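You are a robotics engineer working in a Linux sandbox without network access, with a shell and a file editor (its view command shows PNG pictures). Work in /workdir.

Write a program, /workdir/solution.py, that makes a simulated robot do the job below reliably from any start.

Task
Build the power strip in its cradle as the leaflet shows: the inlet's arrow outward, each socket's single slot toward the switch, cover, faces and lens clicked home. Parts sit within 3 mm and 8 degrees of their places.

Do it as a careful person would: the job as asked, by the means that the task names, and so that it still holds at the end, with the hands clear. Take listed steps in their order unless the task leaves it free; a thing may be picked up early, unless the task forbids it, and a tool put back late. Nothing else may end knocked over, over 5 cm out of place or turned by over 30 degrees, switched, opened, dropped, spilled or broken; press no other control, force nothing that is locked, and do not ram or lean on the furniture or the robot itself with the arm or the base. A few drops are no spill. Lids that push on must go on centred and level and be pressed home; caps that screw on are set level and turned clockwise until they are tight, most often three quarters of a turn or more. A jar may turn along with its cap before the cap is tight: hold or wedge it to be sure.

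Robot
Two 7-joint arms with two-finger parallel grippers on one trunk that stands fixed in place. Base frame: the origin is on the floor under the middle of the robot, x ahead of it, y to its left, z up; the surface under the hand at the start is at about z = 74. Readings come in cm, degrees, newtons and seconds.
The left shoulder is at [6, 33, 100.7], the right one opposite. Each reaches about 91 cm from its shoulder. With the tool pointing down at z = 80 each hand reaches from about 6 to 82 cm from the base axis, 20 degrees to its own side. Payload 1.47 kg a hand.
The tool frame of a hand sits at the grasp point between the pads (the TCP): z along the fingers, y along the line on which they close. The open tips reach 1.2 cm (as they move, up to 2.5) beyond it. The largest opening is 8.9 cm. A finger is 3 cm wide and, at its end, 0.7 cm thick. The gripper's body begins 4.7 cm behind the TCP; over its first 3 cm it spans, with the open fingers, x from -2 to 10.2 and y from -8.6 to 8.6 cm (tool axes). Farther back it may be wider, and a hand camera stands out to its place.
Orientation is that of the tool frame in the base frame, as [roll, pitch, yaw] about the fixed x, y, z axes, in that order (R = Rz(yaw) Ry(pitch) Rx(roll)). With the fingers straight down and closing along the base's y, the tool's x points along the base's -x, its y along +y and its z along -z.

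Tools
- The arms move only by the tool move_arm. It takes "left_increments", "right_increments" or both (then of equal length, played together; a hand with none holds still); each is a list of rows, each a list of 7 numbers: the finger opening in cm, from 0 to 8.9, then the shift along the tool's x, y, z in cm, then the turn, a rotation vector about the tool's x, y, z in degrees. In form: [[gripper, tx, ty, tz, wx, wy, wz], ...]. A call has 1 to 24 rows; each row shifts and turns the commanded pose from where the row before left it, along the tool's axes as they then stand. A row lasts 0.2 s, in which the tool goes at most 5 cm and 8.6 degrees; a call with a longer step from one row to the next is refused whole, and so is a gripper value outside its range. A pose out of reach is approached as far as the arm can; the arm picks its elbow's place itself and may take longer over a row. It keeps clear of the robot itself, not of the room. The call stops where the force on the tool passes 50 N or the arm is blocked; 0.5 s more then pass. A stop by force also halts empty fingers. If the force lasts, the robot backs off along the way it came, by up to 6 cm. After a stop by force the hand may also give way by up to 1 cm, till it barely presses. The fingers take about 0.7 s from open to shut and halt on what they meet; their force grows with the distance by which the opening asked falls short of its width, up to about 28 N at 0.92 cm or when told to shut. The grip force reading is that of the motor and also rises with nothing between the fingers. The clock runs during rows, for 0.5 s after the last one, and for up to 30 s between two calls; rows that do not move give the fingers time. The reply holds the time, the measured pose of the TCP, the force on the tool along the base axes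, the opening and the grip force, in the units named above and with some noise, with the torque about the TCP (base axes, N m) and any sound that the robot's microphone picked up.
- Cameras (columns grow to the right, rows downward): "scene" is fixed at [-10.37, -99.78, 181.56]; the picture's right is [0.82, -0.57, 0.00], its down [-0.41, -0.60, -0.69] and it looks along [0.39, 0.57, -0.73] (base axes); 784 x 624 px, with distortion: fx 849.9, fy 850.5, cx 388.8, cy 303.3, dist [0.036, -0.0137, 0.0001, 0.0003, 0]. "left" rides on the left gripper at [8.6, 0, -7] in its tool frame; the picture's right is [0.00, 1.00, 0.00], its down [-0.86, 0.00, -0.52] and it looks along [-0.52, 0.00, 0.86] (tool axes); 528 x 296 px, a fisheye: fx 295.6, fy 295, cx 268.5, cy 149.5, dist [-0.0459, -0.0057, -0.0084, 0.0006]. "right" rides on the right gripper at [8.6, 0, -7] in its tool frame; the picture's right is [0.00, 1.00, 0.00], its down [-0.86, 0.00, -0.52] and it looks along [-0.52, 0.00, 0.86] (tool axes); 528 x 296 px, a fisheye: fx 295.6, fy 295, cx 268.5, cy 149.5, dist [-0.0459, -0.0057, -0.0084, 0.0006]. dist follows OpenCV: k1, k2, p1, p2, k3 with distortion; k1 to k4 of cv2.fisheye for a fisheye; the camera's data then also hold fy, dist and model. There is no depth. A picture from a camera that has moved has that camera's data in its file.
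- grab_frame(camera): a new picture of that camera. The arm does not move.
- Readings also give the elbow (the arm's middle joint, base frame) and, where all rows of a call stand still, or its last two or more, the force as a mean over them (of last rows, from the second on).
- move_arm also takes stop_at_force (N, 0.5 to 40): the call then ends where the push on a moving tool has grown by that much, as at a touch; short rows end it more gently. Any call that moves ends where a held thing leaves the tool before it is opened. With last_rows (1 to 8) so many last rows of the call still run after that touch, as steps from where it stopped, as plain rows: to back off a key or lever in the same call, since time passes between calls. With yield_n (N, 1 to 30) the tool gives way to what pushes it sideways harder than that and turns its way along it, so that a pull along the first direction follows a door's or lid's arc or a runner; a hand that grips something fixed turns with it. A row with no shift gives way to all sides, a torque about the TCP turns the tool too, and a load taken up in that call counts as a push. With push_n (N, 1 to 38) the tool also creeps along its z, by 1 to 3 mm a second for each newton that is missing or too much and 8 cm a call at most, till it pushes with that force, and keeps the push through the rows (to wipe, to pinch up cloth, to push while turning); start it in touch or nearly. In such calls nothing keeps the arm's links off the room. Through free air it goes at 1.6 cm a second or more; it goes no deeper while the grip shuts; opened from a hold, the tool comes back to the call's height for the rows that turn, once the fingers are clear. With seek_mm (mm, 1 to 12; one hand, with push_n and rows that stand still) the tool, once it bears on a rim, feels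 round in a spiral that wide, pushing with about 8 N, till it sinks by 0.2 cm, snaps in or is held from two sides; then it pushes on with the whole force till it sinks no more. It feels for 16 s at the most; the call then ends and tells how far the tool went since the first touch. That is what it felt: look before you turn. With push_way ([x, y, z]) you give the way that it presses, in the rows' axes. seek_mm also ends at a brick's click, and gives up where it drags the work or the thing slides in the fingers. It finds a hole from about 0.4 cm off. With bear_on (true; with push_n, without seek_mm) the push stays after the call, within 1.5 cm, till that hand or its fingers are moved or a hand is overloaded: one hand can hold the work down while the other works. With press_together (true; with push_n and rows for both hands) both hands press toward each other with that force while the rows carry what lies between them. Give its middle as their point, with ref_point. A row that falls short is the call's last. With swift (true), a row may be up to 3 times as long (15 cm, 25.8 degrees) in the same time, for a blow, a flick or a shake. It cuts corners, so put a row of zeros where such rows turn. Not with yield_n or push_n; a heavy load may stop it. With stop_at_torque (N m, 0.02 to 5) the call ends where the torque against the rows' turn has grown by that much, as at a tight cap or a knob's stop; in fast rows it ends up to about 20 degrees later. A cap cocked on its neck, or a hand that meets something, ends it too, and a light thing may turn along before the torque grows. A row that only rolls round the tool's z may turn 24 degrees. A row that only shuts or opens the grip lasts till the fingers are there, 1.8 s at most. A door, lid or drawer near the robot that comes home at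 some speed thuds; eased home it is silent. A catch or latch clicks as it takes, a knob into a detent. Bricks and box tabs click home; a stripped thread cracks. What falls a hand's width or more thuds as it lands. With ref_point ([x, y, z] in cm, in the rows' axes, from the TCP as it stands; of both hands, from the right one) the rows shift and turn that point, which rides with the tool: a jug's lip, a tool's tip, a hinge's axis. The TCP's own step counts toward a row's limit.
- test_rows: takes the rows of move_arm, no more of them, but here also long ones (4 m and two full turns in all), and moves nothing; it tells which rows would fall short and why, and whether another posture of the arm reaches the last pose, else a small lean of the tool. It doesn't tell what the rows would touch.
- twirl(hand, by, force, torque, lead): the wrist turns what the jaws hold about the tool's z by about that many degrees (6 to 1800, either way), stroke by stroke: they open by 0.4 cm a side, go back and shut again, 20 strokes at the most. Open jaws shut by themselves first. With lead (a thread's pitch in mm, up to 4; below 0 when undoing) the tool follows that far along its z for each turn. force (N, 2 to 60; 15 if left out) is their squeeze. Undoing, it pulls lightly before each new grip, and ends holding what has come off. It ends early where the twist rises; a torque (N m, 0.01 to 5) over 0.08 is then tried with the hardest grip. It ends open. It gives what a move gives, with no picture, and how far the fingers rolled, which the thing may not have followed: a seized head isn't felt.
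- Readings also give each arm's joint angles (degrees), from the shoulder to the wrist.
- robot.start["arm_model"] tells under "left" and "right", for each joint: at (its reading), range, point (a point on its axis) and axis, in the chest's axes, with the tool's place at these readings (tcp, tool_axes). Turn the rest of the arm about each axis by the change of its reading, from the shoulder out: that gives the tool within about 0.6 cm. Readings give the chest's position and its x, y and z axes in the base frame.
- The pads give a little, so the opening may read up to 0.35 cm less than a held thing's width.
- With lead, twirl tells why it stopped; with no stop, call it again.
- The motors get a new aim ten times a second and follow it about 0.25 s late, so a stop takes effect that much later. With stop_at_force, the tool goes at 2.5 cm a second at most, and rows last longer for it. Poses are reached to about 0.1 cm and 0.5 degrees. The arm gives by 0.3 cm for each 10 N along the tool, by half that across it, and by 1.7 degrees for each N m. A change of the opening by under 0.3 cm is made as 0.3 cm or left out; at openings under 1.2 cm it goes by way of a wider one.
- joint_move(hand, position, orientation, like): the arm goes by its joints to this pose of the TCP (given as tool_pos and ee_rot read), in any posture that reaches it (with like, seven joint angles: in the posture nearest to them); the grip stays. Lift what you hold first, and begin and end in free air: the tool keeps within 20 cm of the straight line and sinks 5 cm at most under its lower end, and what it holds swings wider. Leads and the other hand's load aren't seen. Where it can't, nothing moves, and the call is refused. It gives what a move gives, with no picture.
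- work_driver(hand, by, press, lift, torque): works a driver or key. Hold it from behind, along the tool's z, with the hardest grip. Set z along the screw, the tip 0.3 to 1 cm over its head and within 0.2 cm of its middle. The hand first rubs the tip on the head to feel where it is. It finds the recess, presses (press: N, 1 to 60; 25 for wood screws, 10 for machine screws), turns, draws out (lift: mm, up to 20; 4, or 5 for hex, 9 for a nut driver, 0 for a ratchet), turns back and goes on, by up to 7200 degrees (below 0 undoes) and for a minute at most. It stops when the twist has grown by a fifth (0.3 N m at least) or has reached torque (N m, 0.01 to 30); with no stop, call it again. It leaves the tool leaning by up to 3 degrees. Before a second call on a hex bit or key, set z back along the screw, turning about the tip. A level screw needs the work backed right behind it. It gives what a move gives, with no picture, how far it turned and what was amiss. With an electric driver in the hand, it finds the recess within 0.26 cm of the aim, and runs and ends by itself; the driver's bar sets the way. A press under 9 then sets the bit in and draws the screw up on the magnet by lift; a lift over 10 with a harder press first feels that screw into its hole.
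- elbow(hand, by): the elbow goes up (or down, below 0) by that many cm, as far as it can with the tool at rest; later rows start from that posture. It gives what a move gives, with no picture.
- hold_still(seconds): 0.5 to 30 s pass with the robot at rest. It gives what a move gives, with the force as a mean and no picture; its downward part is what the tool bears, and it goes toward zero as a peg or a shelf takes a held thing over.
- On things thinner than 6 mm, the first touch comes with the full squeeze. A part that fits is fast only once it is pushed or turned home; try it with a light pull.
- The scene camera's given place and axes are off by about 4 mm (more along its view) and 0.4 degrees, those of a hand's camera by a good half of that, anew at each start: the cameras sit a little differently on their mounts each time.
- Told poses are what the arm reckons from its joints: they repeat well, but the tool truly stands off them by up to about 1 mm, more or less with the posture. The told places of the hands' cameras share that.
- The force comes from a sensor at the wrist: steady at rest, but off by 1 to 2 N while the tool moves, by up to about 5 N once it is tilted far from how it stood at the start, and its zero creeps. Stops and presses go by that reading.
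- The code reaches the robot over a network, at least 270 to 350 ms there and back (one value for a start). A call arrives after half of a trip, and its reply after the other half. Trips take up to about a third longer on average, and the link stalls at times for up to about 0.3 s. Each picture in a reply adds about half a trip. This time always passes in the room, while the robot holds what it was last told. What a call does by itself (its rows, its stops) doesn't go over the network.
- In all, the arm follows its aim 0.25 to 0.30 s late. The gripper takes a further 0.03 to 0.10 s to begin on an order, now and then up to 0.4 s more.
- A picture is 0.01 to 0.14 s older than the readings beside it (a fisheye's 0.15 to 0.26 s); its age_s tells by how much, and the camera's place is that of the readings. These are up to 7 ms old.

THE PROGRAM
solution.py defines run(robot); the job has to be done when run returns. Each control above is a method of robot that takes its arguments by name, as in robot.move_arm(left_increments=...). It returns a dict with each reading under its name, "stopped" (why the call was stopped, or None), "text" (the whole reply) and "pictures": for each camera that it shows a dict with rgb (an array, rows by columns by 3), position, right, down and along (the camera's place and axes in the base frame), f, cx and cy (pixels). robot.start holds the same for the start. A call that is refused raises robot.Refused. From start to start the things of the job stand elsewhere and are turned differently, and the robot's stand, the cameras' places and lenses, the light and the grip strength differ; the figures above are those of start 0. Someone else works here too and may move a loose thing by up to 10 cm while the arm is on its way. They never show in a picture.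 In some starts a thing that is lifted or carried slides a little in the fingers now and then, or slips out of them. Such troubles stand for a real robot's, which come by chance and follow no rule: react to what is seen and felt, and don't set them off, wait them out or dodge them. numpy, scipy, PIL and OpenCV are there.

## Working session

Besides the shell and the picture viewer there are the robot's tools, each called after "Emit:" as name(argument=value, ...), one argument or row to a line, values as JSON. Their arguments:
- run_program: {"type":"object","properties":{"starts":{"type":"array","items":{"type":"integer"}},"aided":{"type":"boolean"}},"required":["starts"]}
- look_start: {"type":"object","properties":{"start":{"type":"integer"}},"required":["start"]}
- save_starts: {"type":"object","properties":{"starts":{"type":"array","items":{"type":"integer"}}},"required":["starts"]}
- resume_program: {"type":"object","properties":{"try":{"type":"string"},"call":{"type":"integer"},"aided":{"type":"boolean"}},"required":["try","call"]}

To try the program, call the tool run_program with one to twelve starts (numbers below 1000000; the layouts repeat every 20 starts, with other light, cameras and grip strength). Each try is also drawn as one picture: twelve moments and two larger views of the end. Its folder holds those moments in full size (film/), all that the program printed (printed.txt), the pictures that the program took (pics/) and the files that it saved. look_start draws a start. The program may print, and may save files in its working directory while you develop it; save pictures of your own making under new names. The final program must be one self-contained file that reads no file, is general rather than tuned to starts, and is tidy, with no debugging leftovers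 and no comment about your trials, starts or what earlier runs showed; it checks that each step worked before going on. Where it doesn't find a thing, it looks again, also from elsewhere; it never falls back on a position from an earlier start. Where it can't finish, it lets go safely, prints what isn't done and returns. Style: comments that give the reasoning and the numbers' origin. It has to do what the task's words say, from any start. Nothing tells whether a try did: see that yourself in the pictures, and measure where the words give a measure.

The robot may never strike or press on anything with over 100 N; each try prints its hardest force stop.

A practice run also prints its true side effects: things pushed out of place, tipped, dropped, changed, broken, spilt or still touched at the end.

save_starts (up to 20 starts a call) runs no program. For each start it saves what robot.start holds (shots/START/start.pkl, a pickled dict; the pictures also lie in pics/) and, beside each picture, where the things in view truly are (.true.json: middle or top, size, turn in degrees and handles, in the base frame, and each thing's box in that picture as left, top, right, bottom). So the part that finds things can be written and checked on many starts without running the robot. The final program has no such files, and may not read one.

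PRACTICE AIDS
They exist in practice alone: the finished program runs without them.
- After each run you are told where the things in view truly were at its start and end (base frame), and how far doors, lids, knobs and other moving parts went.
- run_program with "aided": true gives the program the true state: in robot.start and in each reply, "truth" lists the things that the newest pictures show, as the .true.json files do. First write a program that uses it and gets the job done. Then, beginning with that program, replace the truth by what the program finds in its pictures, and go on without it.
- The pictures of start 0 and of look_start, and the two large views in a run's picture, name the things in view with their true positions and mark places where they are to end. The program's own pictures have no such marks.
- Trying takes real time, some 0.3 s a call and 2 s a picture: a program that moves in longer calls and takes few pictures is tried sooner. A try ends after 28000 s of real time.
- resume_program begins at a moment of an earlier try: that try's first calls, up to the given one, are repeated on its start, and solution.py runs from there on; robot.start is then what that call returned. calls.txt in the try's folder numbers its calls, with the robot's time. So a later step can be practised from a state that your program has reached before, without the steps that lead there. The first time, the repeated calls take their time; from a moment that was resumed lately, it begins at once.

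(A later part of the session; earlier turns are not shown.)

```bash
cd /workdir && cat src/h_plan.py src/i_job.py dev/hook.py
```

```text
# --------------------------------------------------------------------------------------------------
# Choosing a hand and a grasp
# --------------------------------------------------------------------------------------------------

Plan = collections.namedtuple("Plan", "arm thing grasp width opening goal final")
RELEASE = 0.7  # how much the fingers open to let go


def grasp_pose(kind, grip, flip, lean):
    """The tool's pose in the part's frame, with the part in the middle of the piece of pad that reaches it."""
    angle, width, height, along = grip
    side, tilt = (1 if lean >= 0 else -1), np.radians(max(abs(lean), 0.01))
    half = min(kind.shape.high[2] - height, 2.5) / 2
    middle = (min(half / np.tan(tilt), 3 / np.cos(tilt) - half * np.tan(tilt)) - half * np.tan(tilt)) / 2
    return (shift(along) @ turn(z=angle + flip) @ shift(side * middle, 0, height) @ turn(y=180 + lean)
            @ shift(1.5 * side, 0, -tip_reach(width)))


class Planner(Hands):
    def hand_room(self, arm, T, opening, thing):
        """The room round the hand at T and on its way down to there; below zero if it cannot be there."""
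        if not (arm.kinematics.reaches(T) and arm.kinematics.reaches(shift(z=CLEAR) @ T)):
            return -1.0
        return self.bench.room(hand_shape(round(opening, 1)), T, [thing])

    def pick_room(self, arm, thing, grasp, width):
        """(cost, opening) for taking the thing that way, or None."""
        for spare, cost in ((1.8, 0.0), (0.9, 1.0)):
            room = self.hand_room(arm, thing.pose @ grasp, width + spare, thing)
            if room > 0.1:
                return cost + 4 * max(0.0, 0.6 - room), width + spare
        return None

    def direct_plan(self, thing, target):
        """The best way to carry the thing straight to its place, as (cost, plan), or None."""
        kind, best = thing.kind, None
        options = [(0.2 * abs(lean) + 0.3 * n * (kind is not LENS) + 0.5 * (arm is not self.working), arm, grip, flip, lean)
                   for arm in self.arms for n, grip in enumerate(kind.grips) for flip in (0, 180)
                   for lean in (0, 8, -8, 16, -16)]
        for cost, arm, grip, flip, lean in sorted(options, key=lambda o: o[0]):
            if best and best[0] <= cost:
                break
            grasp = grasp_pose(kind, grip, flip, lean)
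            pick = self.pick_room(arm, thing, grasp, grip[1])
            if pick and (not best or cost + pick[0] < best[0]):
                goals = [target @ turn(z=360 * i / kind.turns) for i in range(kind.turns)]
                rooms = [self.hand_room(arm, goal @ grasp, grip[1] + RELEASE, thing) for goal in goals]
                if max(rooms) > 0.03:
                    best = cost + pick[0], Plan(arm, thing, grasp, grip[1], pick[1], goals[np.argmax(rooms)], True)
        return best

    def free_spots(self, near):
        """Places on bare table, the nearest first."""
        bench = self.bench
        bare = cv2.morphologyEx(bench.bare.astype(np.uint8), cv2.MORPH_CLOSE, np.ones((3, 3)))
        spots = bench.SPOTS[::4, ::4][cv2.distanceTransform(bare, cv2.DIST_L2, 3)[::4, ::4] * bench.CELL > 3.5]
        return np.insert(spots[np.argsort(norm(spots - near[:2], axis=1))], 2, bench.level, axis=1)

    def relay_plan(self, thing, target):
        """A way to set the thing down on the table where a hand can take it on to its place, or None."""
        kind, picks = thing.kind, []
        for lean in (0, 10, -10, 20, -20, 30, -30, 40):
            for arm, (angle, width, height, along), flip in itertools.product(self.arms, kind.grips, (0, 180)):
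                low = min(height, max(0.25, kind.shape.high[2] - 2.0))
                grasp = grasp_pose(kind, (angle, width, low, along), flip, lean)
                pick = self.pick_room(arm, thing, grasp, width)
                if pick:
                    picks.append((0.1 * abs(lean) + pick[0], arm, grasp, width, pick[1]))
            if len(picks) > 3:
                break
        picks = sorted(picks, key=lambda p: p[0])[:6]
        # Between the shoulders, 45 cm out, both hands reach well.
        for spot in self.free_spots(np.array([45.0, 0.0]))[:500 * bool(picks)]:
            for (_, arm, grasp, width, opening), angle in itertools.product(picks, (0, 45, -45, 90, -90, 180)):
                swept = arm.kinematics.azimuth(shift(*spot)) - arm.kinematics.azimuth(thing.pose)
                yaw = heading(target) + 2 * angle if kind.length > 9 else heading(thing.pose) + swept + angle
                goal = shift(*spot) @ turn(z=yaw)
                if (self.bench.room(kind.shape, goal, [thing]) < 2.0
                        or self.hand_room(arm, goal @ grasp, width + RELEASE, thing) < 0.8):
                    continue
                was, thing.pose = thing.pose, goal
                onward = self.direct_plan(thing, target)
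                thing.pose = was
                if onward and onward[0] < 1.5:
                    return Plan(arm, thing, grasp, width, opening, goal, False)
        return None

    def plan(self, kind, target):
        things = self.bench.loose(kind)
        direct = [p for p in (self.direct_plan(t, target) for t in things) if p]
        if direct:
            return min(direct, key=lambda p: p[0])[1]
        for thing in things:
            plan = self.relay_plan(thing, target)
            if plan:
                return plan
        raise Trouble(f"no hand can get at the {kind.name}")


# --------------------------------------------------------------------------------------------------
# The job
# --------------------------------------------------------------------------------------------------

# The leaflet's steps: what goes where, in the shell's frame.
STEPS = ([(SHELL, shift())]
         + [(RAIL, shift(RAIL_X, s * RAIL_Y, FLOOR)) for s in SIDES]
         + [(INLET, shift(INLET_X, 0, FLOOR)), (SWITCH, shift(SWITCH_X, 0, FLOOR)), (RESISTOR, shift(LAMP_X, 0, 1.15))]
         + [(BLOCK, shift(x, 0, FLOOR)) for x in SOCKETS[::-1]]
         + [(SHUTTER, shift(x, 0, FLOOR + 1.7)) for x in SOCKETS[::-1]]
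         + [(COVER, shift(0, 0, RIM))]
         + [(FACE, shift(x, 0, RIM + 3.04 - 0.72)) for x in SOCKETS]
         + [(LENS, shift(LAMP_X, 0, RIM + 3.04 - 0.64))])
CLICKS = (COVER, FACE, LENS)
DROP_IN = (SHELL, RAIL, RESISTOR)  # these have play in their seats; all others are push fits
FIRM = 32.0  # newtons; with the arm's lag the push peaks some 6 N higher, past the 35 N of the tightest fits
SOFTNESS = 0.07  # cm that the arm stays behind its aim for each newton


class Job(Planner):
    def __init__(self, robot):
        super().__init__(robot)
        self.done = 0  # how many of the leaflet's steps
        self.strip = None  # the shell's frame: where it is to go, then where it is
        self.last_seen = {}  # for each kind, where one went missing

    def look_closely(self, plan):
        """From over the thing. Gives it as now seen, or None if it is no longer there."""
        arm, old = plan.arm, plan.thing
        self.last_seen[old.kind] = old.middle
        arm.opening = plan.opening
        view = self.look_from(arm, self.raised(arm, old.pose @ plan.grasp, CLEAR + 5 * (old.kind.length > 9)))
        self.bench.note(view, old)
        thing = min(self.bench.loose(old.kind), key=lambda t: norm(t.middle - old.middle), default=None)
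        if thing is None or norm(thing.middle - old.middle) > 2.5:
            return None
        thing.pose = fit_thing(thing, view, 0.4).pose
        dbg_view("close", view, [thing])  #D
        dbg("close", thing.kind.name, thing.middle, heading(thing.pose), edge_support(view, thing).mean())  #D
        if not shows(view, thing):
            self.bench.things.remove(thing)
            return None
        period = 360 / thing.kind.turns  # of the ways round that look alike, the one it was planned with
        thing.pose = thing.pose @ turn(z=period * round(wrap(heading(old.pose) - heading(thing.pose)) / period))
        return thing

    def grasp(self, plan):
        """Shut the fingers on the thing between them."""
        arm, thing = plan.arm, plan.thing
        arm.grip(plan.width - 1.2)
        if not -0.45 < arm.width - plan.width < 0.25:
            raise Trouble(f"the fingers shut to {arm.width:.1f} cm on the {thing.kind.name}")
        # The pads square the part up and centre it; along them it stays where it stood.
        x = untwist(inv(arm.pose) @ thing.pose @ plan.grasp)
        arm.load = thing, twist([x[0], 0, x[2], 0, x[4], 0]) @ inv(plan.grasp)
        self.bench.things.remove(thing)
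        dbg("held", arm.width, x)  #D

    def pick(self, plan):
        arm, thing = plan.arm, plan.thing
        T = thing.pose @ plan.grasp
        if norm((arm.aim - T)[:2, 3]) > 1.0 or norm(untwist(inv(arm.aim) @ T)[3:]) > 4:
            self.travel(arm, T)
        if arm.sink(T, TOUCH) > 0.3:
            raise Trouble(f"the fingers met something beside the {thing.kind.name}")
        view = arm.look()
        seen = fit_thing(thing, view, 0.2)
        dbg_view("bottom", view, [seen])  #D
        dbg("bottom", seen.middle - thing.middle, heading(seen.pose) - heading(thing.pose), edge_support(view, seen).mean())  #D
        if not shows(view, seen):
            raise Trouble(f"the {thing.kind.name} is not between the fingers")
        thing.pose = seen.pose
        T = thing.pose @ plan.grasp
        if norm((arm.pose - T)[:3, 3]) > 0.2:
            arm.go([shift(z=0.3) @ T, T])
        self.grasp(plan)

    def strip_offset(self, view):
        """How far the strip shows from where it is reckoned to be: the arm's own error, and the shell's play."""
        fixed = [t for t in self.bench.things if not t.loose]
        marks = [t for t in fixed if t.kind not in (CRADLE, RAIL, RESISTOR)] or fixed
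        centre, back = shift(*view.tool[:3, 3]), inv(view.pose)

        def offset(x):
            return centre @ twist([x[0], x[1], 0, 0, 0, x[2]]) @ inv(centre)

        terms = [(view.behind(u for u in fixed if u is not t), t.kind.shape, lambda x, t=t: back @ offset(x) @ t.pose)
                 for t in marks]
        x, fit = fit_edges(terms, [0.1, 0.1, 0.2])
        dbg("strip", x, fit)  #D
        dbg_terms("strip", view, terms, x)  #D
        return offset(x)

    def sight_load(self, arm, view):
        """Where the part is in the fingers. It is taken to have slid only if that fits plainly better."""
        thing, held = arm.load
        middle, back = shift(*apply(held, thing.kind.middle) * (0, 0, 1)), inv(view.pose) @ view.tool

        def moved(x):
            return middle @ twist(x) @ inv(middle) @ held

        terms = [(view, thing.kind.shape, lambda x: back @ moved(x))]
        still, fit = fit_edges(terms, [0.06, 0.05, 0.03, 0.2, 0.2, 0.2], search=False)
        slid, better = fit_edges(terms, [0.25, 0.05, 0.2, 0.2, 3.0, 0.2])
        dbg("load", still, fit, slid, better)  #D
        dbg_terms("load", view, terms, slid if better > fit + 0.07 else still)  #D
        if max(fit, better) < 0.3:
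            raise Trouble(f"the {thing.kind.name} does not sit right in the fingers")
        arm.load = thing, moved(slid if better > fit + 0.07 else still)

    def sight(self, arm, goal):
        """The tool's pose that brings the part to its goal in the strip.

        One picture shows both the part in the fingers and the strip under it, so most errors cancel.
        """
        view = arm.look()
        self.sight_load(arm, view)
        thing, held = arm.load
        return self.strip_offset(view.behind([Thing(thing.kind, view.tool @ held)])) @ goal @ inv(held)

    def let_go(self, arm, pose):
        thing = arm.load[0]
        arm.grip(arm.width + RELEASE)
        arm.load, thing.pose = None, pose
        self.bench.things.append(thing)
        arm.rise(4.0)

    def seat(self, arm, T):
        """Set the part down at T, and push it home if it needs that. Gives whether it went in."""
        kind = arm.load[0].kind
        touched = high = arm.sink(T, TOUCH, beyond=0.8, step=0.3)
        dbg("touch", kind.name, (arm.pose - T)[:3, 3], untwist(arm.pose @ inv(T))[3:], arm.force)  #D
        if kind not in DROP_IN and touched < 1.2:
            T = shift(*(arm.pose - T)[:2, 3]) @ T  # the seat's bevel has led the hand to the middle
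            high = arm.sink(T, FIRM, beyond=0.5 + FIRM * SOFTNESS, step=0.35)
            dbg("pressed", kind.name, (arm.pose - T)[:3, 3], untwist(arm.pose @ inv(T))[3:], arm.force)  #D
        return high < (0.5 if touched - high > 0.2 or kind is RESISTOR else 0.25)

    def inspect(self, arm, thing):
        """The thing in the strip as a picture shows it, and how far its worst corner is from its place."""
        arm.grip(OPEN)
        view = arm.look()
        others = [t for t in self.bench.things if not t.loose]
        there = Thing(thing.kind, self.strip_offset(view.behind([thing])) @ thing.pose)
        view = view.behind(others)
        seen = fit_thing(there, view, 0.06, 0.25)
        if not shows(view, seen):
            seen = fit_thing(there, view, 0.4, 0.4)
        corners = np.vstack(thing.kind.shape.solids)
        off = norm(apply(seen.pose, corners) - apply(there.pose, corners), axis=1).max()
        dbg("after", untwist(inv(there.pose) @ seen.pose), off, edge_support(view, seen).mean())  #D
        dbg_view("after", view, [seen])  #D
        return (seen, off) if shows(view, seen) else (None, np.inf)

    def insert(self, plan):
        arm, thing = plan.arm, plan.thing
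        hover = shift(z=2.0 + (thing.kind is COVER))
        T = plan.goal @ inv(arm.load[1])
        self.travel(arm, T)
        if arm.sink(hover @ T, TOUCH) > 0.4:
            raise Trouble(f"the {thing.kind.name} met something over its place")
        # The pads centre the part between them, so a miss is most likely along them.
        for nudge in ((0, 0), (0, 0), (0.15, 0), (-0.15, 0), (0, 0.12), (0, -0.12), (0.3, 0), (-0.3, 0)):
            T = self.sight(arm, plan.goal) @ shift(*nudge)
            if self.seat(arm, T):
                break
            arm.go(between(arm.aim, hover @ T, 1.0))
        else:
            raise Trouble(f"the {thing.kind.name} does not go into its place")
        self.let_go(arm, plan.goal)
        seen, off = self.inspect(arm, thing)
        thing.loose = False
        if thing.kind is SHELL and seen:
            x = untwist(inv(thing.pose) @ seen.pose)
            thing.pose = self.strip = thing.pose @ twist(x * (1, 1, 0, 0, 0, 1))

    def set_down(self, plan):
        """On the table, for another grasp."""
        arm = plan.arm
        self.travel(arm, plan.goal @ inv(arm.load[1]))
        self.sight_load(arm, arm.look())
        if arm.sink(plan.goal @ inv(arm.load[1]), TOUCH, beyond=0.8) > 0.6:
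            raise Trouble(f"the {plan.thing.kind.name} met something over the table")
        self.let_go(arm, plan.goal)

    def fit_part(self, kind, place):
        for _ in range(8):
            if not self.bench.loose(kind):
                self.search(kind, self.last_seen.get(kind, self.strip[:3, 3]))
            plan = self.plan(kind, self.strip @ place)
            dbg("PLAN", kind.name, plan.arm.hand, plan.thing.middle, "yaw", heading(plan.thing.pose @ plan.grasp), "lean", lean_of(plan.grasp), plan.width, plan.opening, plan.goal[:3, 3], plan.final)  #D
            was = plan.thing.pose
            thing = self.look_closely(plan)
            if thing is None:
                continue
            plan = plan._replace(thing=thing)
            if abs(wrap(heading(thing.pose) - heading(was))) > 12 or not self.pick_room(plan.arm, thing, plan.grasp, plan.width):
                continue
            self.pick(plan)
            if plan.final:
                return self.insert(plan)
            self.set_down(plan)
        raise Trouble(f"the {kind.name} could not be fitted")

    def build(self):
        if self.strip is None:  #D
            self.strip = self.take_stock().pose @ shift(z=PLATE)
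        while self.done < len(STEPS):
            dbg_state(self)  #D
            if self.done >= DEV_STEPS: return  #D
            self.fit_part(*STEPS[self.done])
            self.done += 1
        self.park()


def run(robot):
    try:
        Job(robot).build()
    except Trouble as trouble:
        print("Not done:", trouble)


import pickle, time, traceback
np.set_printoptions(precision=2, suppress=True, linewidth=220)
DEV = dict(n=0, t0=time.time(), calls=0, robot=None, log=[])
def dbg(*a):
    print('[%d]' % DEV['calls'], *[round(float(x), 2) if isinstance(x, (float, np.floating)) else x for x in a], flush=True)
def dbg_move(arm, rows, options):
    off = np.r_[(arm.pose - arm.aim)[:3, 3], untwist(arm.pose @ inv(arm.aim))[3:]]
    extra = {k: v for k, v in arm.reply.items() if not k.startswith(('left', 'right', 'chest', 'stopped in')) and k not in ('text', 'time_s', 'stopped', 'pictures')}
    print('    .%d' % DEV['calls'], arm.hand[0], len(rows), options or '', arm.pose[:3, 3], 'off', off, 'F', arm.force, 'w', arm.width, 'J', arm.joints[[2, 3, 6]].round(), (arm.reply['stopped'] or '').replace('the force on the tool changed by as much as was asked; the commanded pose now lies on the row\'s line, as far along as the tool got','F'), extra or '', flush=True)
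def _draw(view, sets, tag, labels=()):
    k = 2
    im = cv2.resize((255 * (view.rgb / 255.) ** .7).astype(np.uint8), None, fx=k, fy=k, interpolation=cv2.INTER_CUBIC)
    for n, uv in enumerate(sets):
        for u in uv: cv2.circle(im, tuple(int(round(a * 16)) for a in (u + .5) * k - .5), 7, (255, 0, 255) if n == 0 or labels else (0, 255, 0), -1, cv2.LINE_AA, 4)
        if labels and len(uv): cv2.putText(im, labels[n], tuple(int(a) for a in uv.min(0) * k), 0, .45, (255, 255, 0), 1)
    cv2.imwrite('v%03d_%s.jpg' % (DEV['calls'], tag), im[..., ::-1], [cv2.IMWRITE_JPEG_QUALITY, 88])
def _keep(tag, view, things, **more):
    d = {k: v for k, v in view.data.items() if k != 'rgb'}
    d['png'] = cv2.imencode('.png', view.rgb)[1]
    rec = dict(tag=tag, call=DEV['calls'], pic=d, hand=view.arm.hand, lens=view.arm.lens.copy(), mount=view.arm.mount, width=view.arm.width,
               things=[(t.kind.name, t.pose.copy(), t.loose, t.seen_from) for t in things], **more)
    with open('log.pkl', 'ab') as f: pickle.dump(rec, f)
def dbg_view(tag, view, things):
    _draw(view, [seen_edges(view, t.kind.shape, inv(view.pose) @ t.pose)[2] for t in things], tag, [t.kind.name.split()[-1][:5] for t in things])
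    _keep(tag, view, things)
def dbg_terms(tag, view, terms, x):
    _draw(view, [seen_edges(v, s, p(x))[2] for v, s, p in terms], tag)
    job = DEV['job']
    _keep(tag, view, job.bench.things, load=view.arm.load and (view.arm.load[0].kind.name, view.arm.load[1]))
def dbg_things(things):
    for t in things: dbg('  thing', t.kind.name, t.middle, heading(t.pose), t.seen_from, t.loose)
class _Robot:
    def __init__(s, r): s._r = r; s.start = r.start; s.Refused = r.Refused
    def __getattr__(s, n):
        f = getattr(s._r, n)
        def g(**k):
            DEV['calls'] += 1
            return f(**k)
        return g
import io, base64
class _P(pickle.Pickler):
    def persistent_id(s, o):
        if isinstance(o, _Robot): return 'robot'
        if isinstance(o, Kind): return 'kind:' + o.name
        if isinstance(o, type) and o.__module__ == Job.__module__: return 'cls:' + o.__name__
class _U(pickle.Unpickler):
    def persistent_load(s, i):
        if i == 'robot': return DEV['robot']
        if i[:4] == 'cls:': return globals()[i[4:]]
        return next(k for k in globals().values() if isinstance(k, Kind) and k.name == i[5:])
def dbg_state(job):
    with open('state%04d.pkl' % DEV['calls'], 'wb') as f: _P(f).dump(job.__dict__)
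    dbg('STATE step', job.done, 'time', max(a.reply['time_s'] for a in job.arms))
RESUME = None
_run = run
_init = Job.__init__
def _init2(self, robot):
    DEV['job'] = self; DEV['robot'] = robot
    if RESUME:
        import zlib
        self.__dict__.update(_U(io.BytesIO(zlib.decompress(base64.b64decode(RESUME[1])))).load()); DEV['calls'] = RESUME[0]
    else: _init(self, robot)
Job.__init__ = _init2
def run(robot):
    try: _run(_Robot(robot))
    except Exception: print(traceback.format_exc())
    print('real time', round(time.time() - DEV['t0']), 'cpu', round(time.process_time()))
```

```bash
cd /workdir && ls runs/ && ls runs/015_*/ | head -20 && grep -v '^    \.' runs/015_*/printed.txt | cut -c1-200 | sed -n 1,140p
```

```text
002_start0
003_start0
004_start0
005_start0
006_start0
007_start0
008_start0
009_start0
010_start0
011_start0
012_start0
013_start0
014_start0
015_start0
calls.txt
film
film.png
log.pkl
pics
printed.txt
solution.py
state0057.pkl
state0072.pkl
state0105.pkl
state0123.pkl
state0140.pkl
state0156.pkl
state0219.pkl
state0237.pkl
state0253.pkl
state0269.pkl
state0298.pkl
state0316.pkl
state0333.pkl
[3] swing right [-33.6 -29.7   0.9 119.4   0.6  90.2  -0.6] None
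[4] swing left [-31.7 -29.6  -0.4 119.3  -0.2  90.4   0.3] None
[17] stand [[83.0, 1.0], [84.0, -32.0], [96.0, -39.5], [103.5, -39.5], [103.5, 16.0], [96.0, 16.0], [83.0, 9.5]] [-1.   -0.03 82.99]
[20] level right 0.0 [-0.1  0.   0.3]
[35] calibrated left [-0.    0.42 -0.07  0.05  0.15  0.25 -0.45 -0.31 -0.18] 0.77 5 [ 56.83 -13.35  74.  ] -90.11
[38] swing left [-31.2 -31.6  -0.7 130.6  -0.3  80.7   0.3] None
[57] calibrated right [ 0.1   0.19  0.24 -0.27  0.34 -0.2  -0.02 -0.09  0.08] 0.73 9 [ 56.81 -13.43  74.  ] -90.03
[57] stand [[82.5, 9.0], [82.5, -3.5], [83.0, -21.5], [83.5, -32.5], [94.5, -39.0], [95.5, -39.5], [103.0, -39.5], [103.0, 17.0], [96.0, 17.0]] [-1.   -0.03 82.37]
[57]   thing cradle [ 56.81 -13.43  74.73] -90.03 64.08 False
[57]   thing contact block [45.36 -4.72 75.04] 167.55 57.05 True
[57]   thing contact block [41.45  8.44 75.04] 116.83 50.59 True
[57]   thing inlet [61.47 33.95 75.5 ] 79.65 51.98 True
[57]   thing contact block [42.61 17.28 75.04] 22.11 48.14 True
[57]   thing switch [52.77 10.07 76.2 ] 78.6 50.62 True
[57]   thing shutter [48.58 39.8  74.6 ] 72.97 50.06 True
[57]   thing shutter [43.22 24.42 74.6 ] 91.08 47.68 True
[57]   thing cover [67.8  -8.   75.52] -91.11 58.3 True
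[57]   thing contact block [ 75.44 -11.83  75.04] 22.15 61.53 True
[57]   thing shutter [67.13 20.44 74.6 ] 110.54 48.02 True
[57]   thing shutter [67.86 25.34 74.6 ] 52.4 47.61 True
[57]   thing shell [ 40.31 -25.52  74.85] -86.95 49.71 True
[57]   thing socket face [ 48.12 -66.46  74.74] 131.98 53.47 True
[57]   thing socket face [ 55.07 -37.98  74.74] 0.39 49.47 True
[57]   thing socket face [ 43.82 -57.52  74.74] -0.72 49.58 True
[57]   thing rail rest [ 58.17 -51.85  74.54] 173.22 48.45 True
[57]   thing rail [ 58.43 -50.    75.25] 173.44 48.45 True
[57]   thing rail [ 57.93 -53.74  75.25] 173.13 48.45 True
[57]   thing socket face [ 74.02 -33.1   74.74] -24.3 48.26 True
[57]   thing lens [ 65.9  -36.2   74.72] 160.0 47.29 True
[57] STATE step 0 time 123.1
[57] PLAN shell right [ 40.31 -25.52  74.85] yaw -86.95 lean -0.0 5.6 7.4 [ 56.81 -13.43  74.75] True
[60] close shell [ 40.34 -25.47  74.85] -86.82 0.79
[62] bottom [0.01 0.01 0.  ] 0.11 0.63
[63] held 5.6 [-0.04  0.05  0.1   0.1  -0.1   0.01]
[67] load [ 0.   -0.01 -0.08  0.02 -0.    0.23] 0.72 [ 0.   -0.01 -0.09  0.02 -0.1   0.23] 0.72
[67] strip [ 0.01  0.   -0.06] 0.93
[68] touch shell [0.03 0.01 0.14] [-0.1   0.22 -0.04] [-0.5  0.1  0.2]
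[72] strip [-0.01 -0.01 -0.09] 0.93
[72] after [-0.03  0.04  0.12  0.03 -0.03  0.01] 0.14 0.78
[72] STATE step 1 time 160.1
[72] PLAN rail right [ 58.43 -50.    75.25] yaw 173.44 lean -0.0 0.4 2.2 [ 54.93 -18.52  75.05] True
[75] close rail [ 58.39 -50.    75.25] 173.29 0.83
[77] bottom [ 0.03 -0.01 -0.  ] -0.12 0.82
[78] held 0.4 [ 0.05  0.04 -0.12  0.    0.2   0.03]
[82] load [-0.02 -0.01 -0.   -0.    0.03 -0.02] 0.83 [-0.01 -0.01  0.02 -0.    0.46 -0.03] 0.84
[82] strip [ 0.05 -0.05  0.06] 0.63
[83] touch rail [0.   0.09 0.27] [-0.67  0.1   0.07] [-0.1  0.8 -0.2]
[85] load [ 0.01  0.   -0.    0.   -0.01 -0.01] 0.65 [ 0.08  0.01 -0.07  0.    0.14 -0.01] 0.75
[85] strip [ 0.05 -0.08  0.1 ] 0.66
[86] touch rail [0.   0.14 0.41] [-0.23  0.3   0.04] [-2.   1.5  0.7]
[88] load [ 0.    0.    0.    0.   -0.02  0.02] 0.72 [ 0.    0.    0.    0.   -0.16  0.02] 0.72
[88] strip [ 0.06 -0.06  0.12] 0.64
[89] touch rail [0.   0.04 0.35] [-0.05  0.3   0.  ] [-0.1  0.1 -0.5]
[91] load [-0.   -0.01 -0.01 -0.    0.02  0.03] 0.8 [-0.11 -0.01  0.05 -0.   -1.55  0.02] 0.82
[91] strip [ 0.07 -0.1   0.09] 0.68
[92] touch rail [-0.05  0.06  0.42] [-0.63  0.2  -0.09] [ 0.   0.  -0.2]
[94] load [ 0.    0.   -0.    0.    0.    0.01] 0.85 [-0.    0.   -0.04  0.   -0.36  0.01] 0.85
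[94] strip [ 0.05 -0.08  0.1 ] 0.63
[95] touch rail [-0.02  0.    0.86] [ 0.17  0.4  -0.02] [-1.7  0.   0.3]
[97] load [-0.   -0.01  0.   -0.   -0.02 -0.  ] 0.83 [-0.1  -0.01  0.09 -0.   -1.52 -0.03] 0.84
[97] strip [ 0.08 -0.08  0.08] 0.68
[98] touch rail [0.03 0.01 0.38] [-0.25  0.3  -0.1 ] [-0.3 -0.1  0.2]
[100] load [-0.    0.01  0.    0.   -0.01  0.02] 0.79 [-0.01  0.01  0.01  0.   -0.62  0.02] 0.83
[100] strip [ 0.02 -0.08  0.1 ] 0.65
[101] touch rail [0.02 0.04 0.25] [ 0.54 -0.   -0.14] [-0.3  0.1  0.1]
[105] strip [0.04 0.01 0.05] 0.7
[105] after [-0.06 -0.03 -0.08  0.14 -0.31 -0.16] 0.15 0.77
[105] STATE step 2 time 218.8
[105] PLAN rail right [ 57.93 -53.74  75.25] yaw 173.13 lean -0.0 0.4 2.2 [ 58.73 -18.53  75.05] True
[108] close rail [ 58.01 -53.75  75.25] 173.6 0.84
[110] bottom [-0.05  0.02 -0.  ] -0.12 0.8
[111] held 0.4 [-0.12 -0.06  0.1   0.   -0.    0.42]
[115] load [-0.01 -0.    0.01 -0.   -0.04  0.01] 0.87 [-0.03 -0.    0.   -0.   -0.74  0.01] 0.89
[115] strip [ 0.05 -0.01  0.02] 0.6
[116] touch rail [0.06 0.04 0.66] [-0.14 -0.    0.18] [-0.2  0.5  0.6]
[118] load [-0.   -0.01  0.   -0.   -0.02  0.02] 0.72 [ 0.15 -0.02 -0.16 -0.    1.74  0.02] 0.77
[118] strip [ 0.01 -0.02 -0.05] 0.62
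[119] touch rail [-0.    0.05  0.03] [ 0.14 -0.    0.23] [-0.2  0.2  0.6]
[123] strip [ 0.01 -0.11  0.07] 0.65
[123] after [-0.09  0.03 -0.02 -0.16 -0.43  0.15] 0.14 0.8
[123] STATE step 3 time 255.5
[123] PLAN inlet left [61.47 33.95 75.5 ] yaw 169.65 lean -0.0 2.2 4.0 [56.87  0.79 75.05] True
[125] swing right [-31.5 -31.3  -0.4 130.4  -0.3  80.8   0.6] None
[127] close inlet [61.38 33.97 75.5 ] 77.38 0.87
[129] bottom [0.03 0.01 0.  ] 0.49 0.73
[130] held 2.2 [ 0.12  0.    0.1   0.   -0.1  -0.38]
[134] load [-0.06  0.01 -0.01  0.04  0.02 -0.02] 0.74 [-0.17 -0.    0.18  0.03  0.89 -0.03] 0.88
[134] strip [ 0.1  -0.07 -0.  ] 0.74
[135] touch inlet [-0.01 -0.03  0.36] [ 0.17 -0.01  0.14] [0.4 0.3 0.4]
[136] pressed inlet [ 0.15  0.05 -0.31] [ 0.37 -0.01  0.25] [-0.9  2.   1.9]
[140] strip [ 0.1  -0.06 -0.02] 0.76
[140] after [ 0.02 -0.09 -0.06 -2.14 -0.65  0.27] 0.16 0.77
[140] STATE step 4 time 292.2
[140] PLAN switch left [52.77 10.07 76.2 ] yaw 78.6 lean -0.0 2.6 4.4 [56.86 -3.21 75.05] True
[142] close switch [52.78 10.02 76.2 ] 78.35 0.91
[144] bottom [-0.01 -0.03 -0.  ] 0.41 0.85
[145] held 2.6 [ 0.01  0.02 -0.04 -0.2  -0.   -0.26]
[150] load [-0.03  0.    0.   -0.05 -0.09  0.01] 0.79 [-0.05  0.    0.   -0.06 -0.62  0.02] 0.84
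[150] strip [-0.   -0.05  0.13] 0.64
[151] touch switch [0.07 0.02 0.48] [-0.19  0.14  0.07] [-0.2  0.  -1.4]
[152] pressed switch [ 0.02 -0.02  0.05] [-0.09  0.14  0.07] [-0.6  0.4  0.6]
[156] strip [ 0.02 -0.05  0.04] 0.7
[156] after [ 0.03  0.05  0.04 -0.06 -0.54 -0.17] 0.08 0.82
[156] STATE step 5 time 323.2
[193] swing right [-31.2 -31.4  -0.8 130.5  -0.5  80.8   0.1] None
[202] swing right [-31.6 -31.2  -0.4 130.3  -0.3  80.9   0.1] None
[204] PLAN resistor left [68.01 30.04 74.5 ] yaw -122.64 lean -0.0 1.0 2.8 [56.85 -6.61 75.9 ] True
[206] close resistor [67.97 30.04 74.5 ] 146.35 0.81
[208] bottom [-0.03 -0.02 -0.  ] 0.71 0.72
[209] held 1.0 [ 0.02 -0.02  0.09 -0.1   0.1  -0.85]
[214] load [-0.05  0.   -0.01  0.    0.01  0.  ] 0.67 [-0.1   0.    0.11  0.    2.17  0.  ] 0.88
[214] strip [ 0.12 -0.01 -0.01] 0.65
[215] touch resistor [-0.04 -0.05 -0.06] [-0.1   0.27  0.02] [-0.1 -0.2  0.6]
[219] strip [ 0.04 -0.    0.13] 0.68
[219] after [ 0.07 -0.03 -0.16 -2.81 -0.52  0.24] 0.23 0.79
[219] STATE step 6 time 456.2
[219] PLAN contact block right [42.56 17.29 75.04] yaw 112.73 lean -0.0 3.0 4.8 [ 56.81 -26.41  75.05] True
[222] swing left [-31.6 -31.4  -0.4 130.5  -0.2  80.8   0.2] None
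[224] close contact block [42.55 17.09 75.04] 22.86 0.62
[226] bottom [ 0.03 -0.02 -0.  ] -0.36 0.58
[227] held 3.0 [ 0.08 -0.08  0.   -0.   -0.    0.4 ]
[231] load [ 0.05 -0.    0.03 -0.    0.    0.01] 0.43 [-0.07 -0.01  0.22 -0.01 -0.54  0.01] 0.61
[231] strip [-0.05  0.02  0.17] 0.68
[232] touch contact block [0.07 0.   0.04] [-0.01  0.04  0.23] [-0.4 -0.2 -0.1]
[233] pressed contact block [ 0.04  0.   -0.02] [-0.21  0.14  0.03] [-0.7 -0.6  1. ]
[237] strip [-0.03  0.01  0.15] 0.64
[237] after [-0.02 -0.01 -0.05  0.53  1.37  0.5 ] 0.11 0.59
[237] STATE step 7 time 499.6
[237] PLAN contact block right [41.31  8.39 75.04] yaw -149.84 lean -0.0 3.0 4.8 [ 56.82 -21.21  75.05] True
[240] close contact block [41.35  8.24 75.04] 120.49 0.65
[242] bottom [-0.06  0.02  0.  ] -0.22 0.53
[243] held 3.0 [ 0.04 -0.06  0.06  0.2  -0.    0.43]
[247] load [-0.02 -0.   -0.01  0.01 -0.05 -0.  ] 0.63 [-0.03 -0.   -0.01  0.01 -0.86  0.  ] 0.65
[247] strip [-0.01  0.03  0.17] 0.57
[248] touch contact block [ 0.01 -0.02  0.32] [ 0.01 -0.05  0.04] [-0.2 -0.1 -0.2]
[249] pressed contact block [0.04 0.07 0.01] [-0.19  0.05 -0.06] [-0.9 -0.4  1.1]
[253] strip [-0.02  0.03  0.04] 0.63
[253] after [ 0.02 -0.   -0.05  0.74  0.46  0.66] 0.09 0.6
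[253] STATE step 8 time 526.2
[253] PLAN contact block right [45.46 -4.81 75.04] yaw 77.26 lean -0.0 3.0 4.8 [ 56.83 -16.01  75.05] True
```

```bash
cd /workdir && cat dev/lib.py dev/sh.py dev/z.py dev/ed.py; ls start0 start0/pics; cat shots/0/pics/*scene.true.json 2>/dev/null | head -50; ls shots/0 shots/0/*
```

```text
import pickle,json,sys,glob,time
for f in sorted(glob.glob('/workdir/src/*.py')): exec(compile(open(f).read(),f,'exec'))
np.set_printoptions(precision=2,suppress=True,linewidth=200)
NAMES={'lower shell':SHELL,'strip cover':COVER,'contact rail':RAIL,'mains inlet':INLET,'rocker switch':SWITCH,'sleeved resistor':RESISTOR,'contact block':BLOCK,'safety shutter':SHUTTER,'socket face':FACE}
class FakeArm:
    def __init__(s,st,h):
        s.lens=np.zeros(6); s.width=8.9; p=st['pictures'][h]
        T=shift(*st[h+'_tool_pos']); T[:3,:3]=Rotation.from_euler('xyz',st[h+'_ee_rot'],degrees=True).as_matrix()
        C=shift(*p['position']); C[:3,:3]=Rotation.from_matrix(np.array([p['right'],p['down'],p['along']]).T).as_matrix()
        s.mount=inv(T)@C
def draw(v,things,scale=2,gam=.8,label=True):
    im=cv2.resize((255*(v.rgb/255.)**gam).astype(np.uint8),None,fx=scale,fy=scale,interpolation=cv2.INTER_CUBIC)
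    for t in things:
        idx,_,uv,n=seen_edges(v,t.kind.shape,inv(v.pose)@t.pose)
        for u in uv: cv2.circle(im,tuple(int(round(a*16)) for a in (u+.5)*scale-.5),8,(255,0,255),-1,cv2.LINE_AA,4)
        if label and len(uv): cv2.putText(im,t.kind.name.split()[-1][:5],tuple(int(a) for a in uv.min(0)*scale),0,.45,(255,255,0),1)
    return im
def sheet(ims,cols,fn='/tmp/a.png'):
    ims=list(ims)+[ims[0]*0]*(-len(ims)%cols)
    cv2.imwrite(fn,np.vstack([np.hstack(ims[i:i+cols]) for i in range(0,len(ims),cols)])[...,::-1])
PAL=np.zeros((65,3),np.uint8); PAL[[1,2,4,8,16,32,64]]=[(40,80,160),(220,220,220),(60,60,60),(255,0,0),(230,180,0),(0,220,0),(160,0,160)]
def dbg(*a): print(*[round(float(x), 2) if isinstance(x, (float, np.floating)) else x for x in a])
def dbg_view(*a): pass
def dbg_terms(*a): pass
def dbg_things(*a): pass
def dbg_state(*a): pass
KINDS={k.name:k for k in list(globals().values()) if isinstance(k,Kind)}
class A0: pass
def records(run):
    d=glob.glob('/workdir/runs/%03d_*'%run)[0]; out=[]
    with open(d+'/log.pkl','rb') as f:
        while True:
            try: out.append(pickle.load(f))
            except EOFError: return out
def view_of(r,arm=None):
    if arm is None: arm=A0(); arm.lens=r['lens']
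    arm.mount=r['mount']; arm.width=r['width']; arm.hand=r['hand']
    return View({**r['pic'],'rgb':cv2.imdecode(r['pic']['png'],1)},arm)
def things_of(r):
    out=[]
    for n,p,l,sf in r['things']: t=Thing(KINDS[n],p,sf); t.loose=l; out.append(t)
    return out
import sys,glob,cv2,numpy as np
# sh.py RUN cols pattern...
d=glob.glob('/workdir/runs/%03d_*'%int(sys.argv[1]))[0]; cols=int(sys.argv[2])
fs=sum([sorted(glob.glob(f'{d}/v{p}*.jpg')) for p in sys.argv[3:]],[])
ims=[]
for f in fs:
    im=cv2.imread(f); cv2.putText(im,f.split('/')[-1][:-4],(5,20),0,.7,(0,255,255),2)
    w=min(1056,1800//cols); ims.append(cv2.resize(im,(w,w*592//1056),interpolation=cv2.INTER_AREA))
ims+=[ims[0]*0]*(-len(ims)%cols)
cv2.imwrite('/tmp/a.png',np.vstack([np.hstack(ims[i:i+cols]) for i in range(0,len(ims),cols)]))
# z.py RUN call x0 y0 x1 y1 [call ...] : zoomed raw crops (negative call: with the first thing's edges)
exec(open('/workdir/dev/lib.py').read())
a=list(map(int,sys.argv[1:])); R=records(a[0]); ims=[]
for i in range(1,len(a),5):
    c,x0,y0,x1,y1=a[i:i+5]; r=[r for r in R if r['call']==abs(c)][-1]
    im=cv2.imdecode(r['pic']['png'],1)[y0:y1,x0:x1]; im=(255*(im/255.)**.6).astype(np.uint8)
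    s=min(590/im.shape[1],590/im.shape[0]); im=cv2.resize(im,None,fx=s,fy=s,interpolation=cv2.INTER_CUBIC)
    if c<0:
        v=view_of(r); t=Thing(KINDS[r['load'][0]],v.tool@r['load'][1]) if r.get('load') else things_of(r)[0]
        for u in seen_edges(v,t.kind.shape,inv(v.pose)@t.pose)[2]: cv2.circle(im,tuple(int(round(b*16)) for b in (u-(x0,y0)+.5)*s-.5),20,(255,0,255),-1,cv2.LINE_AA,4)
    o=np.zeros((590,590,3),np.uint8); o[:im.shape[0],:im.shape[1]]=im[:590,:590]; cv2.putText(o,str(c),(5,20),0,.7,(255,255,0),2); ims.append(o)
sheet(ims,3)
def sub(f,a,b):
    f='/workdir/'+f; s=open(f).read(); assert s.count(a)==1,(f,a,s.count(a)); open(f,'w').write(s.replace(a,b))
def span(f,a,b,new):
    f='/workdir/'+f; s=open(f).read(); i=s.index(a); j=s.index(b,i) if b else len(s); open(f,'w').write(s[:i]+new+s[j:])
start0:
pics

start0/pics:
000_left.json
000_left.png
000_right.json
000_right.png
000_scene.json
000_scene.png
{"time_s": 0.0, "things": [{"name": "lower shell", "centre": [40.3, -25.5, 74.9], "size": [32.0, 5.6, 1.8], "yaw": -87.0, "tilt": 0, "foot_top_z": [74.0, 75.8], "box": [318, 289, 464, 426]}, {"name": "contact rail", "centre": [58.4, -50.0, 75.2], "size": [20.0, 0.4, 1.7], "yaw": -7.0, "tilt": 0, "foot_top_z": [74.4, 76.1], "box": [516, 371, 624, 427]}, {"name": "contact rail", "centre": [57.9, -53.8, 75.2], "size": [20.0, 0.4, 1.7], "yaw": -7.0, "tilt": 0, "foot_top_z": [74.4, 76.1], "box": [531, 387, 640, 445]}, {"name": "mains inlet", "centre": [61.4, 33.9, 75.5], "size": [2.2, 3.0, 3.0], "yaw": 78.0, "tilt": 0, "foot_top_z": [74.0, 77.0], "box": [302, 127, 320, 142]}, {"name": "rocker switch", "centre": [52.7, 10.0, 76.2], "size": [2.0, 2.6, 4.4], "yaw": -101.0, "tilt": 0, "foot_top_z": [74.0, 78.4], "box": [328, 192, 345, 217]}, {"name": "sleeved resistor",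 "centre": [67.9, 30.0, 74.5], "size": [1.0, 3.8, 1.0], "yaw": 147.0, "tilt": 0, "foot_top_z": [74.0, 75.0]}, {"name": "contact block", "centre": [42.5, 17.1, 75.0], "size": [3.0, 2.6, 2.1], "yaw": 23.0, "tilt": 0, "foot_top_z": [74.0, 76.1], "box": [262, 199, 283, 219]}, {"name": "safety shutter", "centre": [48.5, 39.6, 74.6], "size": [1.4, 2.0, 1.2], "yaw": -105.0, "tilt": 0, "foot_top_z": [74.0, 75.2], "box": [240, 138, 251, 148]}, {"name": "contact block", "centre": [45.3, -4.8, 75.0], "size": [3.0, 2.6, 2.1], "yaw": 168.0, "tilt": 0, "foot_top_z": [74.0, 76.1], "box": [335, 256, 356, 278]}, {"name": "safety shutter", "centre": [67.7, 25.3, 74.6], "size": [1.4, 2.0, 1.2], "yaw": 52.0, "tilt": 0, "foot_top_z": [74.0, 75.2], "box": [353, 141, 363, 150]}, {"name": "contact block", "centre": [75.3, -11.7, 75.0], "size": [3.0, 2.6, 2.1], "yaw": 23.0, "tilt": 0, "foot_top_z": [74.0, 76.1], "box": [487, 216, 508, 236]}, {"name": "safety shutter", "centre": [43.1, 24.2, 74.6], "size": [1.4, 2.0, 1.2], "yaw": 93.0, "tilt": 0, "foot_top_z": [74.0, 75.2], "box": [252, 185, 264, 196]}, {"name": "contact block", "centre": [41.3, 8.3, 75.0], "size": [3.0, 2.6, 2.1], "yaw": -60.0, "tilt": 0, "foot_top_z": [74.0, 76.1], "box": [280, 226, 301, 246]}, {"name": "safety shutter", "centre": [66.9, 20.4, 74.6], "size": [1.4, 2.0, 1.2], "yaw": -70.0, "tilt": 0, "foot_top_z": [74.0, 75.2], "box": [363, 153, 373, 164]}, {"name": "strip cover", "centre": [67.7, -8.0, 75.5], "size": [32.0, 5.6, 3.1], "yaw": -91.0, "tilt": 0, "foot_top_z": [74.0, 77.1], "box": [399, 187, 520, 289]}, {"name": "socket face", "centre": [74.0, -33.1, 74.7], "size": [4.4, 4.2, 1.5], "yaw": -24.0, "tilt": 0, "foot_top_z": [74.0, 75.5], "box": [555, 283, 587, 306]}]}shots/0/start.pkl

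shots/0:
pics
start.pkl

shots/0/pics:
000_left.json
000_left.png
000_left.true.json
000_right.json
000_right.png
000_right.true.json
000_scene.json
000_scene.png
000_scene.true.json
```

```bash
cd /workdir && grep -v '^    \.' runs/015_*/printed.txt | cut -c1-160 | sed -n '141,400p' | grep -v 'PLAN\|close\|bottom\|STATE\|swing'; tail -5 runs/015_*/printed.txt
```

```text
[259] held 3.0 [-0.03  0.02  0.03  0.   -0.1  -0.19]
[263] load [-0.01 -0.    0.01 -0.02 -0.02  0.04] 0.59 [-0.03 -0.    0.03 -0.02 -1.01  0.04] 0.64
[263] strip [-0.02  0.02  0.05] 0.6
[264] touch contact block [0.01 0.06 0.03] [ 0.08 -0.18 -0.19] [-0.3 -0.1  0. ]
[265] pressed contact block [0.01 0.01 0.01] [-0.12 -0.08 -0.09] [-1.  -0.3  1. ]
[269] strip [-0.02  0.02  0.09] 0.63
[269] after [-0.   -0.03 -0.05  0.3   1.63  0.06] 0.11 0.62
[275] held 2.6 [ 0.1   0.    0.18  0.18 -0.1   0.11]
[278] load [-0.03 -0.02 -0.    0.   -0.07  0.  ] 0.45 [-0.05 -0.01  0.03  0.01 -0.76 -0.01] 0.47
[287] held 3.0 [-0.02  0.02 -0.01 -0.   -0.2   0.01]
[292] load [ 0.11  0.    0.02  0.01  0.04 -0.01] 0.43 [-0.   -0.01  0.21 -0.01  2.    0.02] 0.52
[292] strip [0.04 0.04 0.1 ] 0.62
[293] touch contact block [-0.02  0.03  0.32] [-0.19 -0.2  -0.01] [ 0.  -0.6 -0.1]
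[294] pressed contact block [ 0.06  0.   -0.02] [-0.19 -0.2   0.09] [-0.1 -0.5  0.9]
[298] strip [0.03 0.03 0.11] 0.63
[298] after [-0.02  0.   -0.    0.06  0.15 -0.1 ] 0.03 0.65
[305] held 2.0 [ 0.03 -0.01 -0.05 -0.1  -0.   -0.99]
[310] load [-0.02  0.02  0.    0.    0.01  0.  ] 0.64 [-0.22  0.    0.23  0.01  0.06 -0.01] 0.85
[310] strip [0.05 0.05 0.09] 0.56
[311] touch shutter [ 0.05 -0.07  0.06] [ 0.05 -0.09  0.23] [ 0.  -0.4  0.2]
[312] pressed shutter [ 0.02 -0.05 -0.34] [0.05 0.01 0.23] [-2.1 -1.4  3.6]
[316] strip [0.02 0.04 0.04] 0.59
[316] after [ 0.    0.03  0.12 -0.13 -1.93  0.08] 0.15 0.7
[323] held 2.0 [ 0.06 -0.   -0.07 -0.06 -0.1  -0.13]
[327] load [-0.02 -0.01 -0.   -0.01 -0.02  0.01] 0.75 [-0.02 -0.01 -0.01 -0.01 -0.75  0.02] 0.76
[327] strip [0.15 0.14 0.07] 0.55
[328] touch shutter [ 0.03 -0.02  0.12] [ 0.02 -0.19  0.08] [-0.1 -0.4  0.7]
[329] pressed shutter [ 0.05 -0.11  0.02] [-0.28 -0.09  0.05] [-1.2  0.2  2.1]
[333] strip [0.12 0.1  0.12] 0.55
[333] after [ 0.04  0.01  0.03  1.86 -2.47  0.03] 0.1 0.72
[338] held 2.0 [-0.09  0.12  0.06 -0.   -0.2   0.4 ]
[343] load [-0.06  0.02 -0.01 -0.01 -0.01  0.02] 0.84 [-0.15  0.01  0.09 -0.02 -0.81  0.02] 0.88
[343] strip [0.09 0.07 0.  ] 0.56
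[344] touch shutter [ 0.05 -0.08  0.14] [-0.11 -0.11 -0.11] [0.2 0.1 0.7]
[345] pressed shutter [ 0.02 -0.13 -0.17] [-0.21 -0.21 -0.21] [-0.1 -0.6  2.5]
[349] strip [0.07 0.02 0.  ] 0.59
[349] after [ 0.06  0.02  0.14  0.55 -3.32  0.01] 0.2 0.76
[355] held 2.0 [ 0.09  0.01 -0.   -0.   -0.2   0.09]
[360] load [-0.07  0.02 -0.01  0.01  0.04 -0.01] 0.71 [-0.26  0.    0.19  0.   -0.17 -0.01] 0.85
[360] strip [ 0.05 -0.03 -0.19] 0.62
[361] touch shutter [-0.02 -0.02 -0.08] [-0.17  0.1   0.11] [ 0.1 -1.   1.1]
[362] pressed shutter [ 0.11 -0.08 -0.29] [-0.57 -0.19  0.11] [-0.8 -0.4  2.8]
[366] strip [ 0.07  0.02 -0.13] 0.65
[366] after [-0.03  0.04  0.   -0.07 -0.93 -0.11] 0.06 0.72
[373] held 5.6 [-0.01  0.1  -0.08 -0.2  -0.   -0.32]
[377] load [-0.03 -0.01 -0.01 -0.04 -0.13 -0.16] 0.76 [-0.04 -0.02 -0.04 -0.05 -0.52 -0.11] 0.8
[377] strip [0. 0. 0.] 0.0
[378] touch cover [-0.    0.04  0.31] [-0.03  0.16  0.07] [-0.2  0.   0.2]
[379] pressed cover [ 0.   -0.03  0.15] [-0.03  0.16 -0.03] [-1.3 -0.9  1.2]
[383] strip [0. 0. 0.] 0.0
[383] after [ 0.04  0.01  0.14  0.11 -0.31  0.  ] 0.24 0.94
[388] held 4.2 [ 0.03  0.11  0.01 -0.    0.1  -0.23]
[392] load [-0.03 -0.01 -0.01 -0.05 -0.05  0.04] 0.67 [-0.11 -0.01  0.08 -0.05 -1.58  0.05] 0.72
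[392] strip [ 0.02 -0.01 -0.1 ] 0.63
[393] touch socket face [0.01 0.01 0.37] [-0.05  0.15 -0.13] [-0.1 -0.2  0.9]
[394] pressed socket face [-0.01 -0.05  0.21] [-0.04  0.25 -0.03] [-1.  -0.6  0.9]
[398] strip [ 0.03  0.01 -0.04] 0.63
[398] after [-0.01  0.    0.23  0.53  1.06 -0.2 ] 0.29 0.9
[403] held 4.2 [-0.04 -0.1   0.03 -0.1  -0.2   0.2 ]
[408] load [-0.   -0.    0.   -0.01 -0.07  0.05] 0.65 [-0.04  0.01  0.06 -0.   -1.72  0.01] 0.74
[408] strip [-0.03 -0.05  0.03] 0.67
[409] touch socket face [-0.    0.04  0.36] [ 0.08 -0.1  -0.03] [-0.3  0.   1. ]
[410] pressed socket face [0.04 0.01 0.11] [-0.22  0.1  -0.03] [-1.6 -0.6  1.3]
[414] strip [-0.01 -0.07  0.15] 0.7
[414] after [ 0.06 -0.02  0.   -0.27 -0.96 -0.08] 0.07 0.84
[419] held 4.2 [ 0.06  0.07  0.01 -0.   -0.   -0.35]
[423] load [ 0.03 -0.    0.    0.   -0.02  0.01] 0.66 [-0.    0.01  0.06 -0.02 -1.46  0.01] 0.75
[423] strip [-0.01 -0.07  0.1 ] 0.57
[424] touch socket face [0.04 0.04 0.34] [-0.16 -0.12  0.  ] [-0.4  0.2  1. ]
[425] pressed socket face [-0.02 -0.02  0.17] [-0.46 -0.02 -0.09] [-1.7  0.2  1.3]
[429] strip [-0.01 -0.09  0.12] 0.7
[429] after [ 0.02  0.01  0.11  0.08 -0.89  0.08] 0.14 0.84
[435] held 4.2 [-0.03 -0.08  0.11 -0.1  -0.1  -0.02]
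[440] load [ 0.02 -0.    0.   -0.01 -0.03  0.02] 0.68 [-0.03  0.    0.07  0.   -1.41 -0.02] 0.73
[440] strip [-0.04 -0.08  0.03] 0.66
[441] touch socket face [0.05 0.06 0.35] [-0.13 -0.11  0.17] [-0.4  0.2  0.6]
[442] pressed socket face [ 0.02 -0.05  0.16] [-0.23 -0.01  0.07] [-1.  -0.3  0.8]
[446] strip [ 0.01 -0.1   0.08] 0.72
[446] after [ 0.05  0.02  0.18 -0.26 -2.99  0.19] 0.3 0.86
[451] held 1.48 [ 0.03  0.    0.08  0.1   0.1  -0.71]
[455] load [-0.01 -0.01 -0.   -0.    0.   -0.  ] 0.75 [-0.03 -0.01  0.02 -0.   -0.02 -0.  ] 0.75
[455] strip [ 0.02 -0.11 -0.05] 0.51
[456] touch lens [0.02 0.09 0.28] [ 0.1  -0.1   0.06] [-0.3 -0.1  0.9]
[457] pressed lens [-0.06  0.01  0.12] [ 0.2  -0.    0.06] [-1.1 -0.4  1. ]
[461] strip [ 0.02 -0.22 -0.08] 0.62
[461] after [ 0.02 -0.02 -0.06  0.18 -1.9  -0.18] 0.09 0.87
real time 981 cpu 49
    .460 r 1  [56.92 -6.62 85.62] off [ 0.01  0.05  0.05  0.2  -0.    0.06] F [-0.2  0.   0.1] w 8.84 J [ 20. 100. -55.]  
[461] strip [ 0.02 -0.22 -0.08] 0.62
[461] after [ 0.02 -0.02 -0.06  0.18 -1.9  -0.18] 0.09 0.87
    .462 r 22  [ 32.96 -50.02 106.01] off [-0.03  0.    0.01 -0.05 -0.08  0.1 ] F [ 0.1 -0.1  0.1] w 8.84 J [ -3. 130.   2.]  
real time 981 cpu 49
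```

```bash
cd /workdir && python3 dev/z.py 15 -82 100 0 430 296 -85 100 0 430 296 105 100 0 430 296 -115 100 0 430 296 123 100 0 430 296 -134 130 60 400 296
```

```text
(no output)
```

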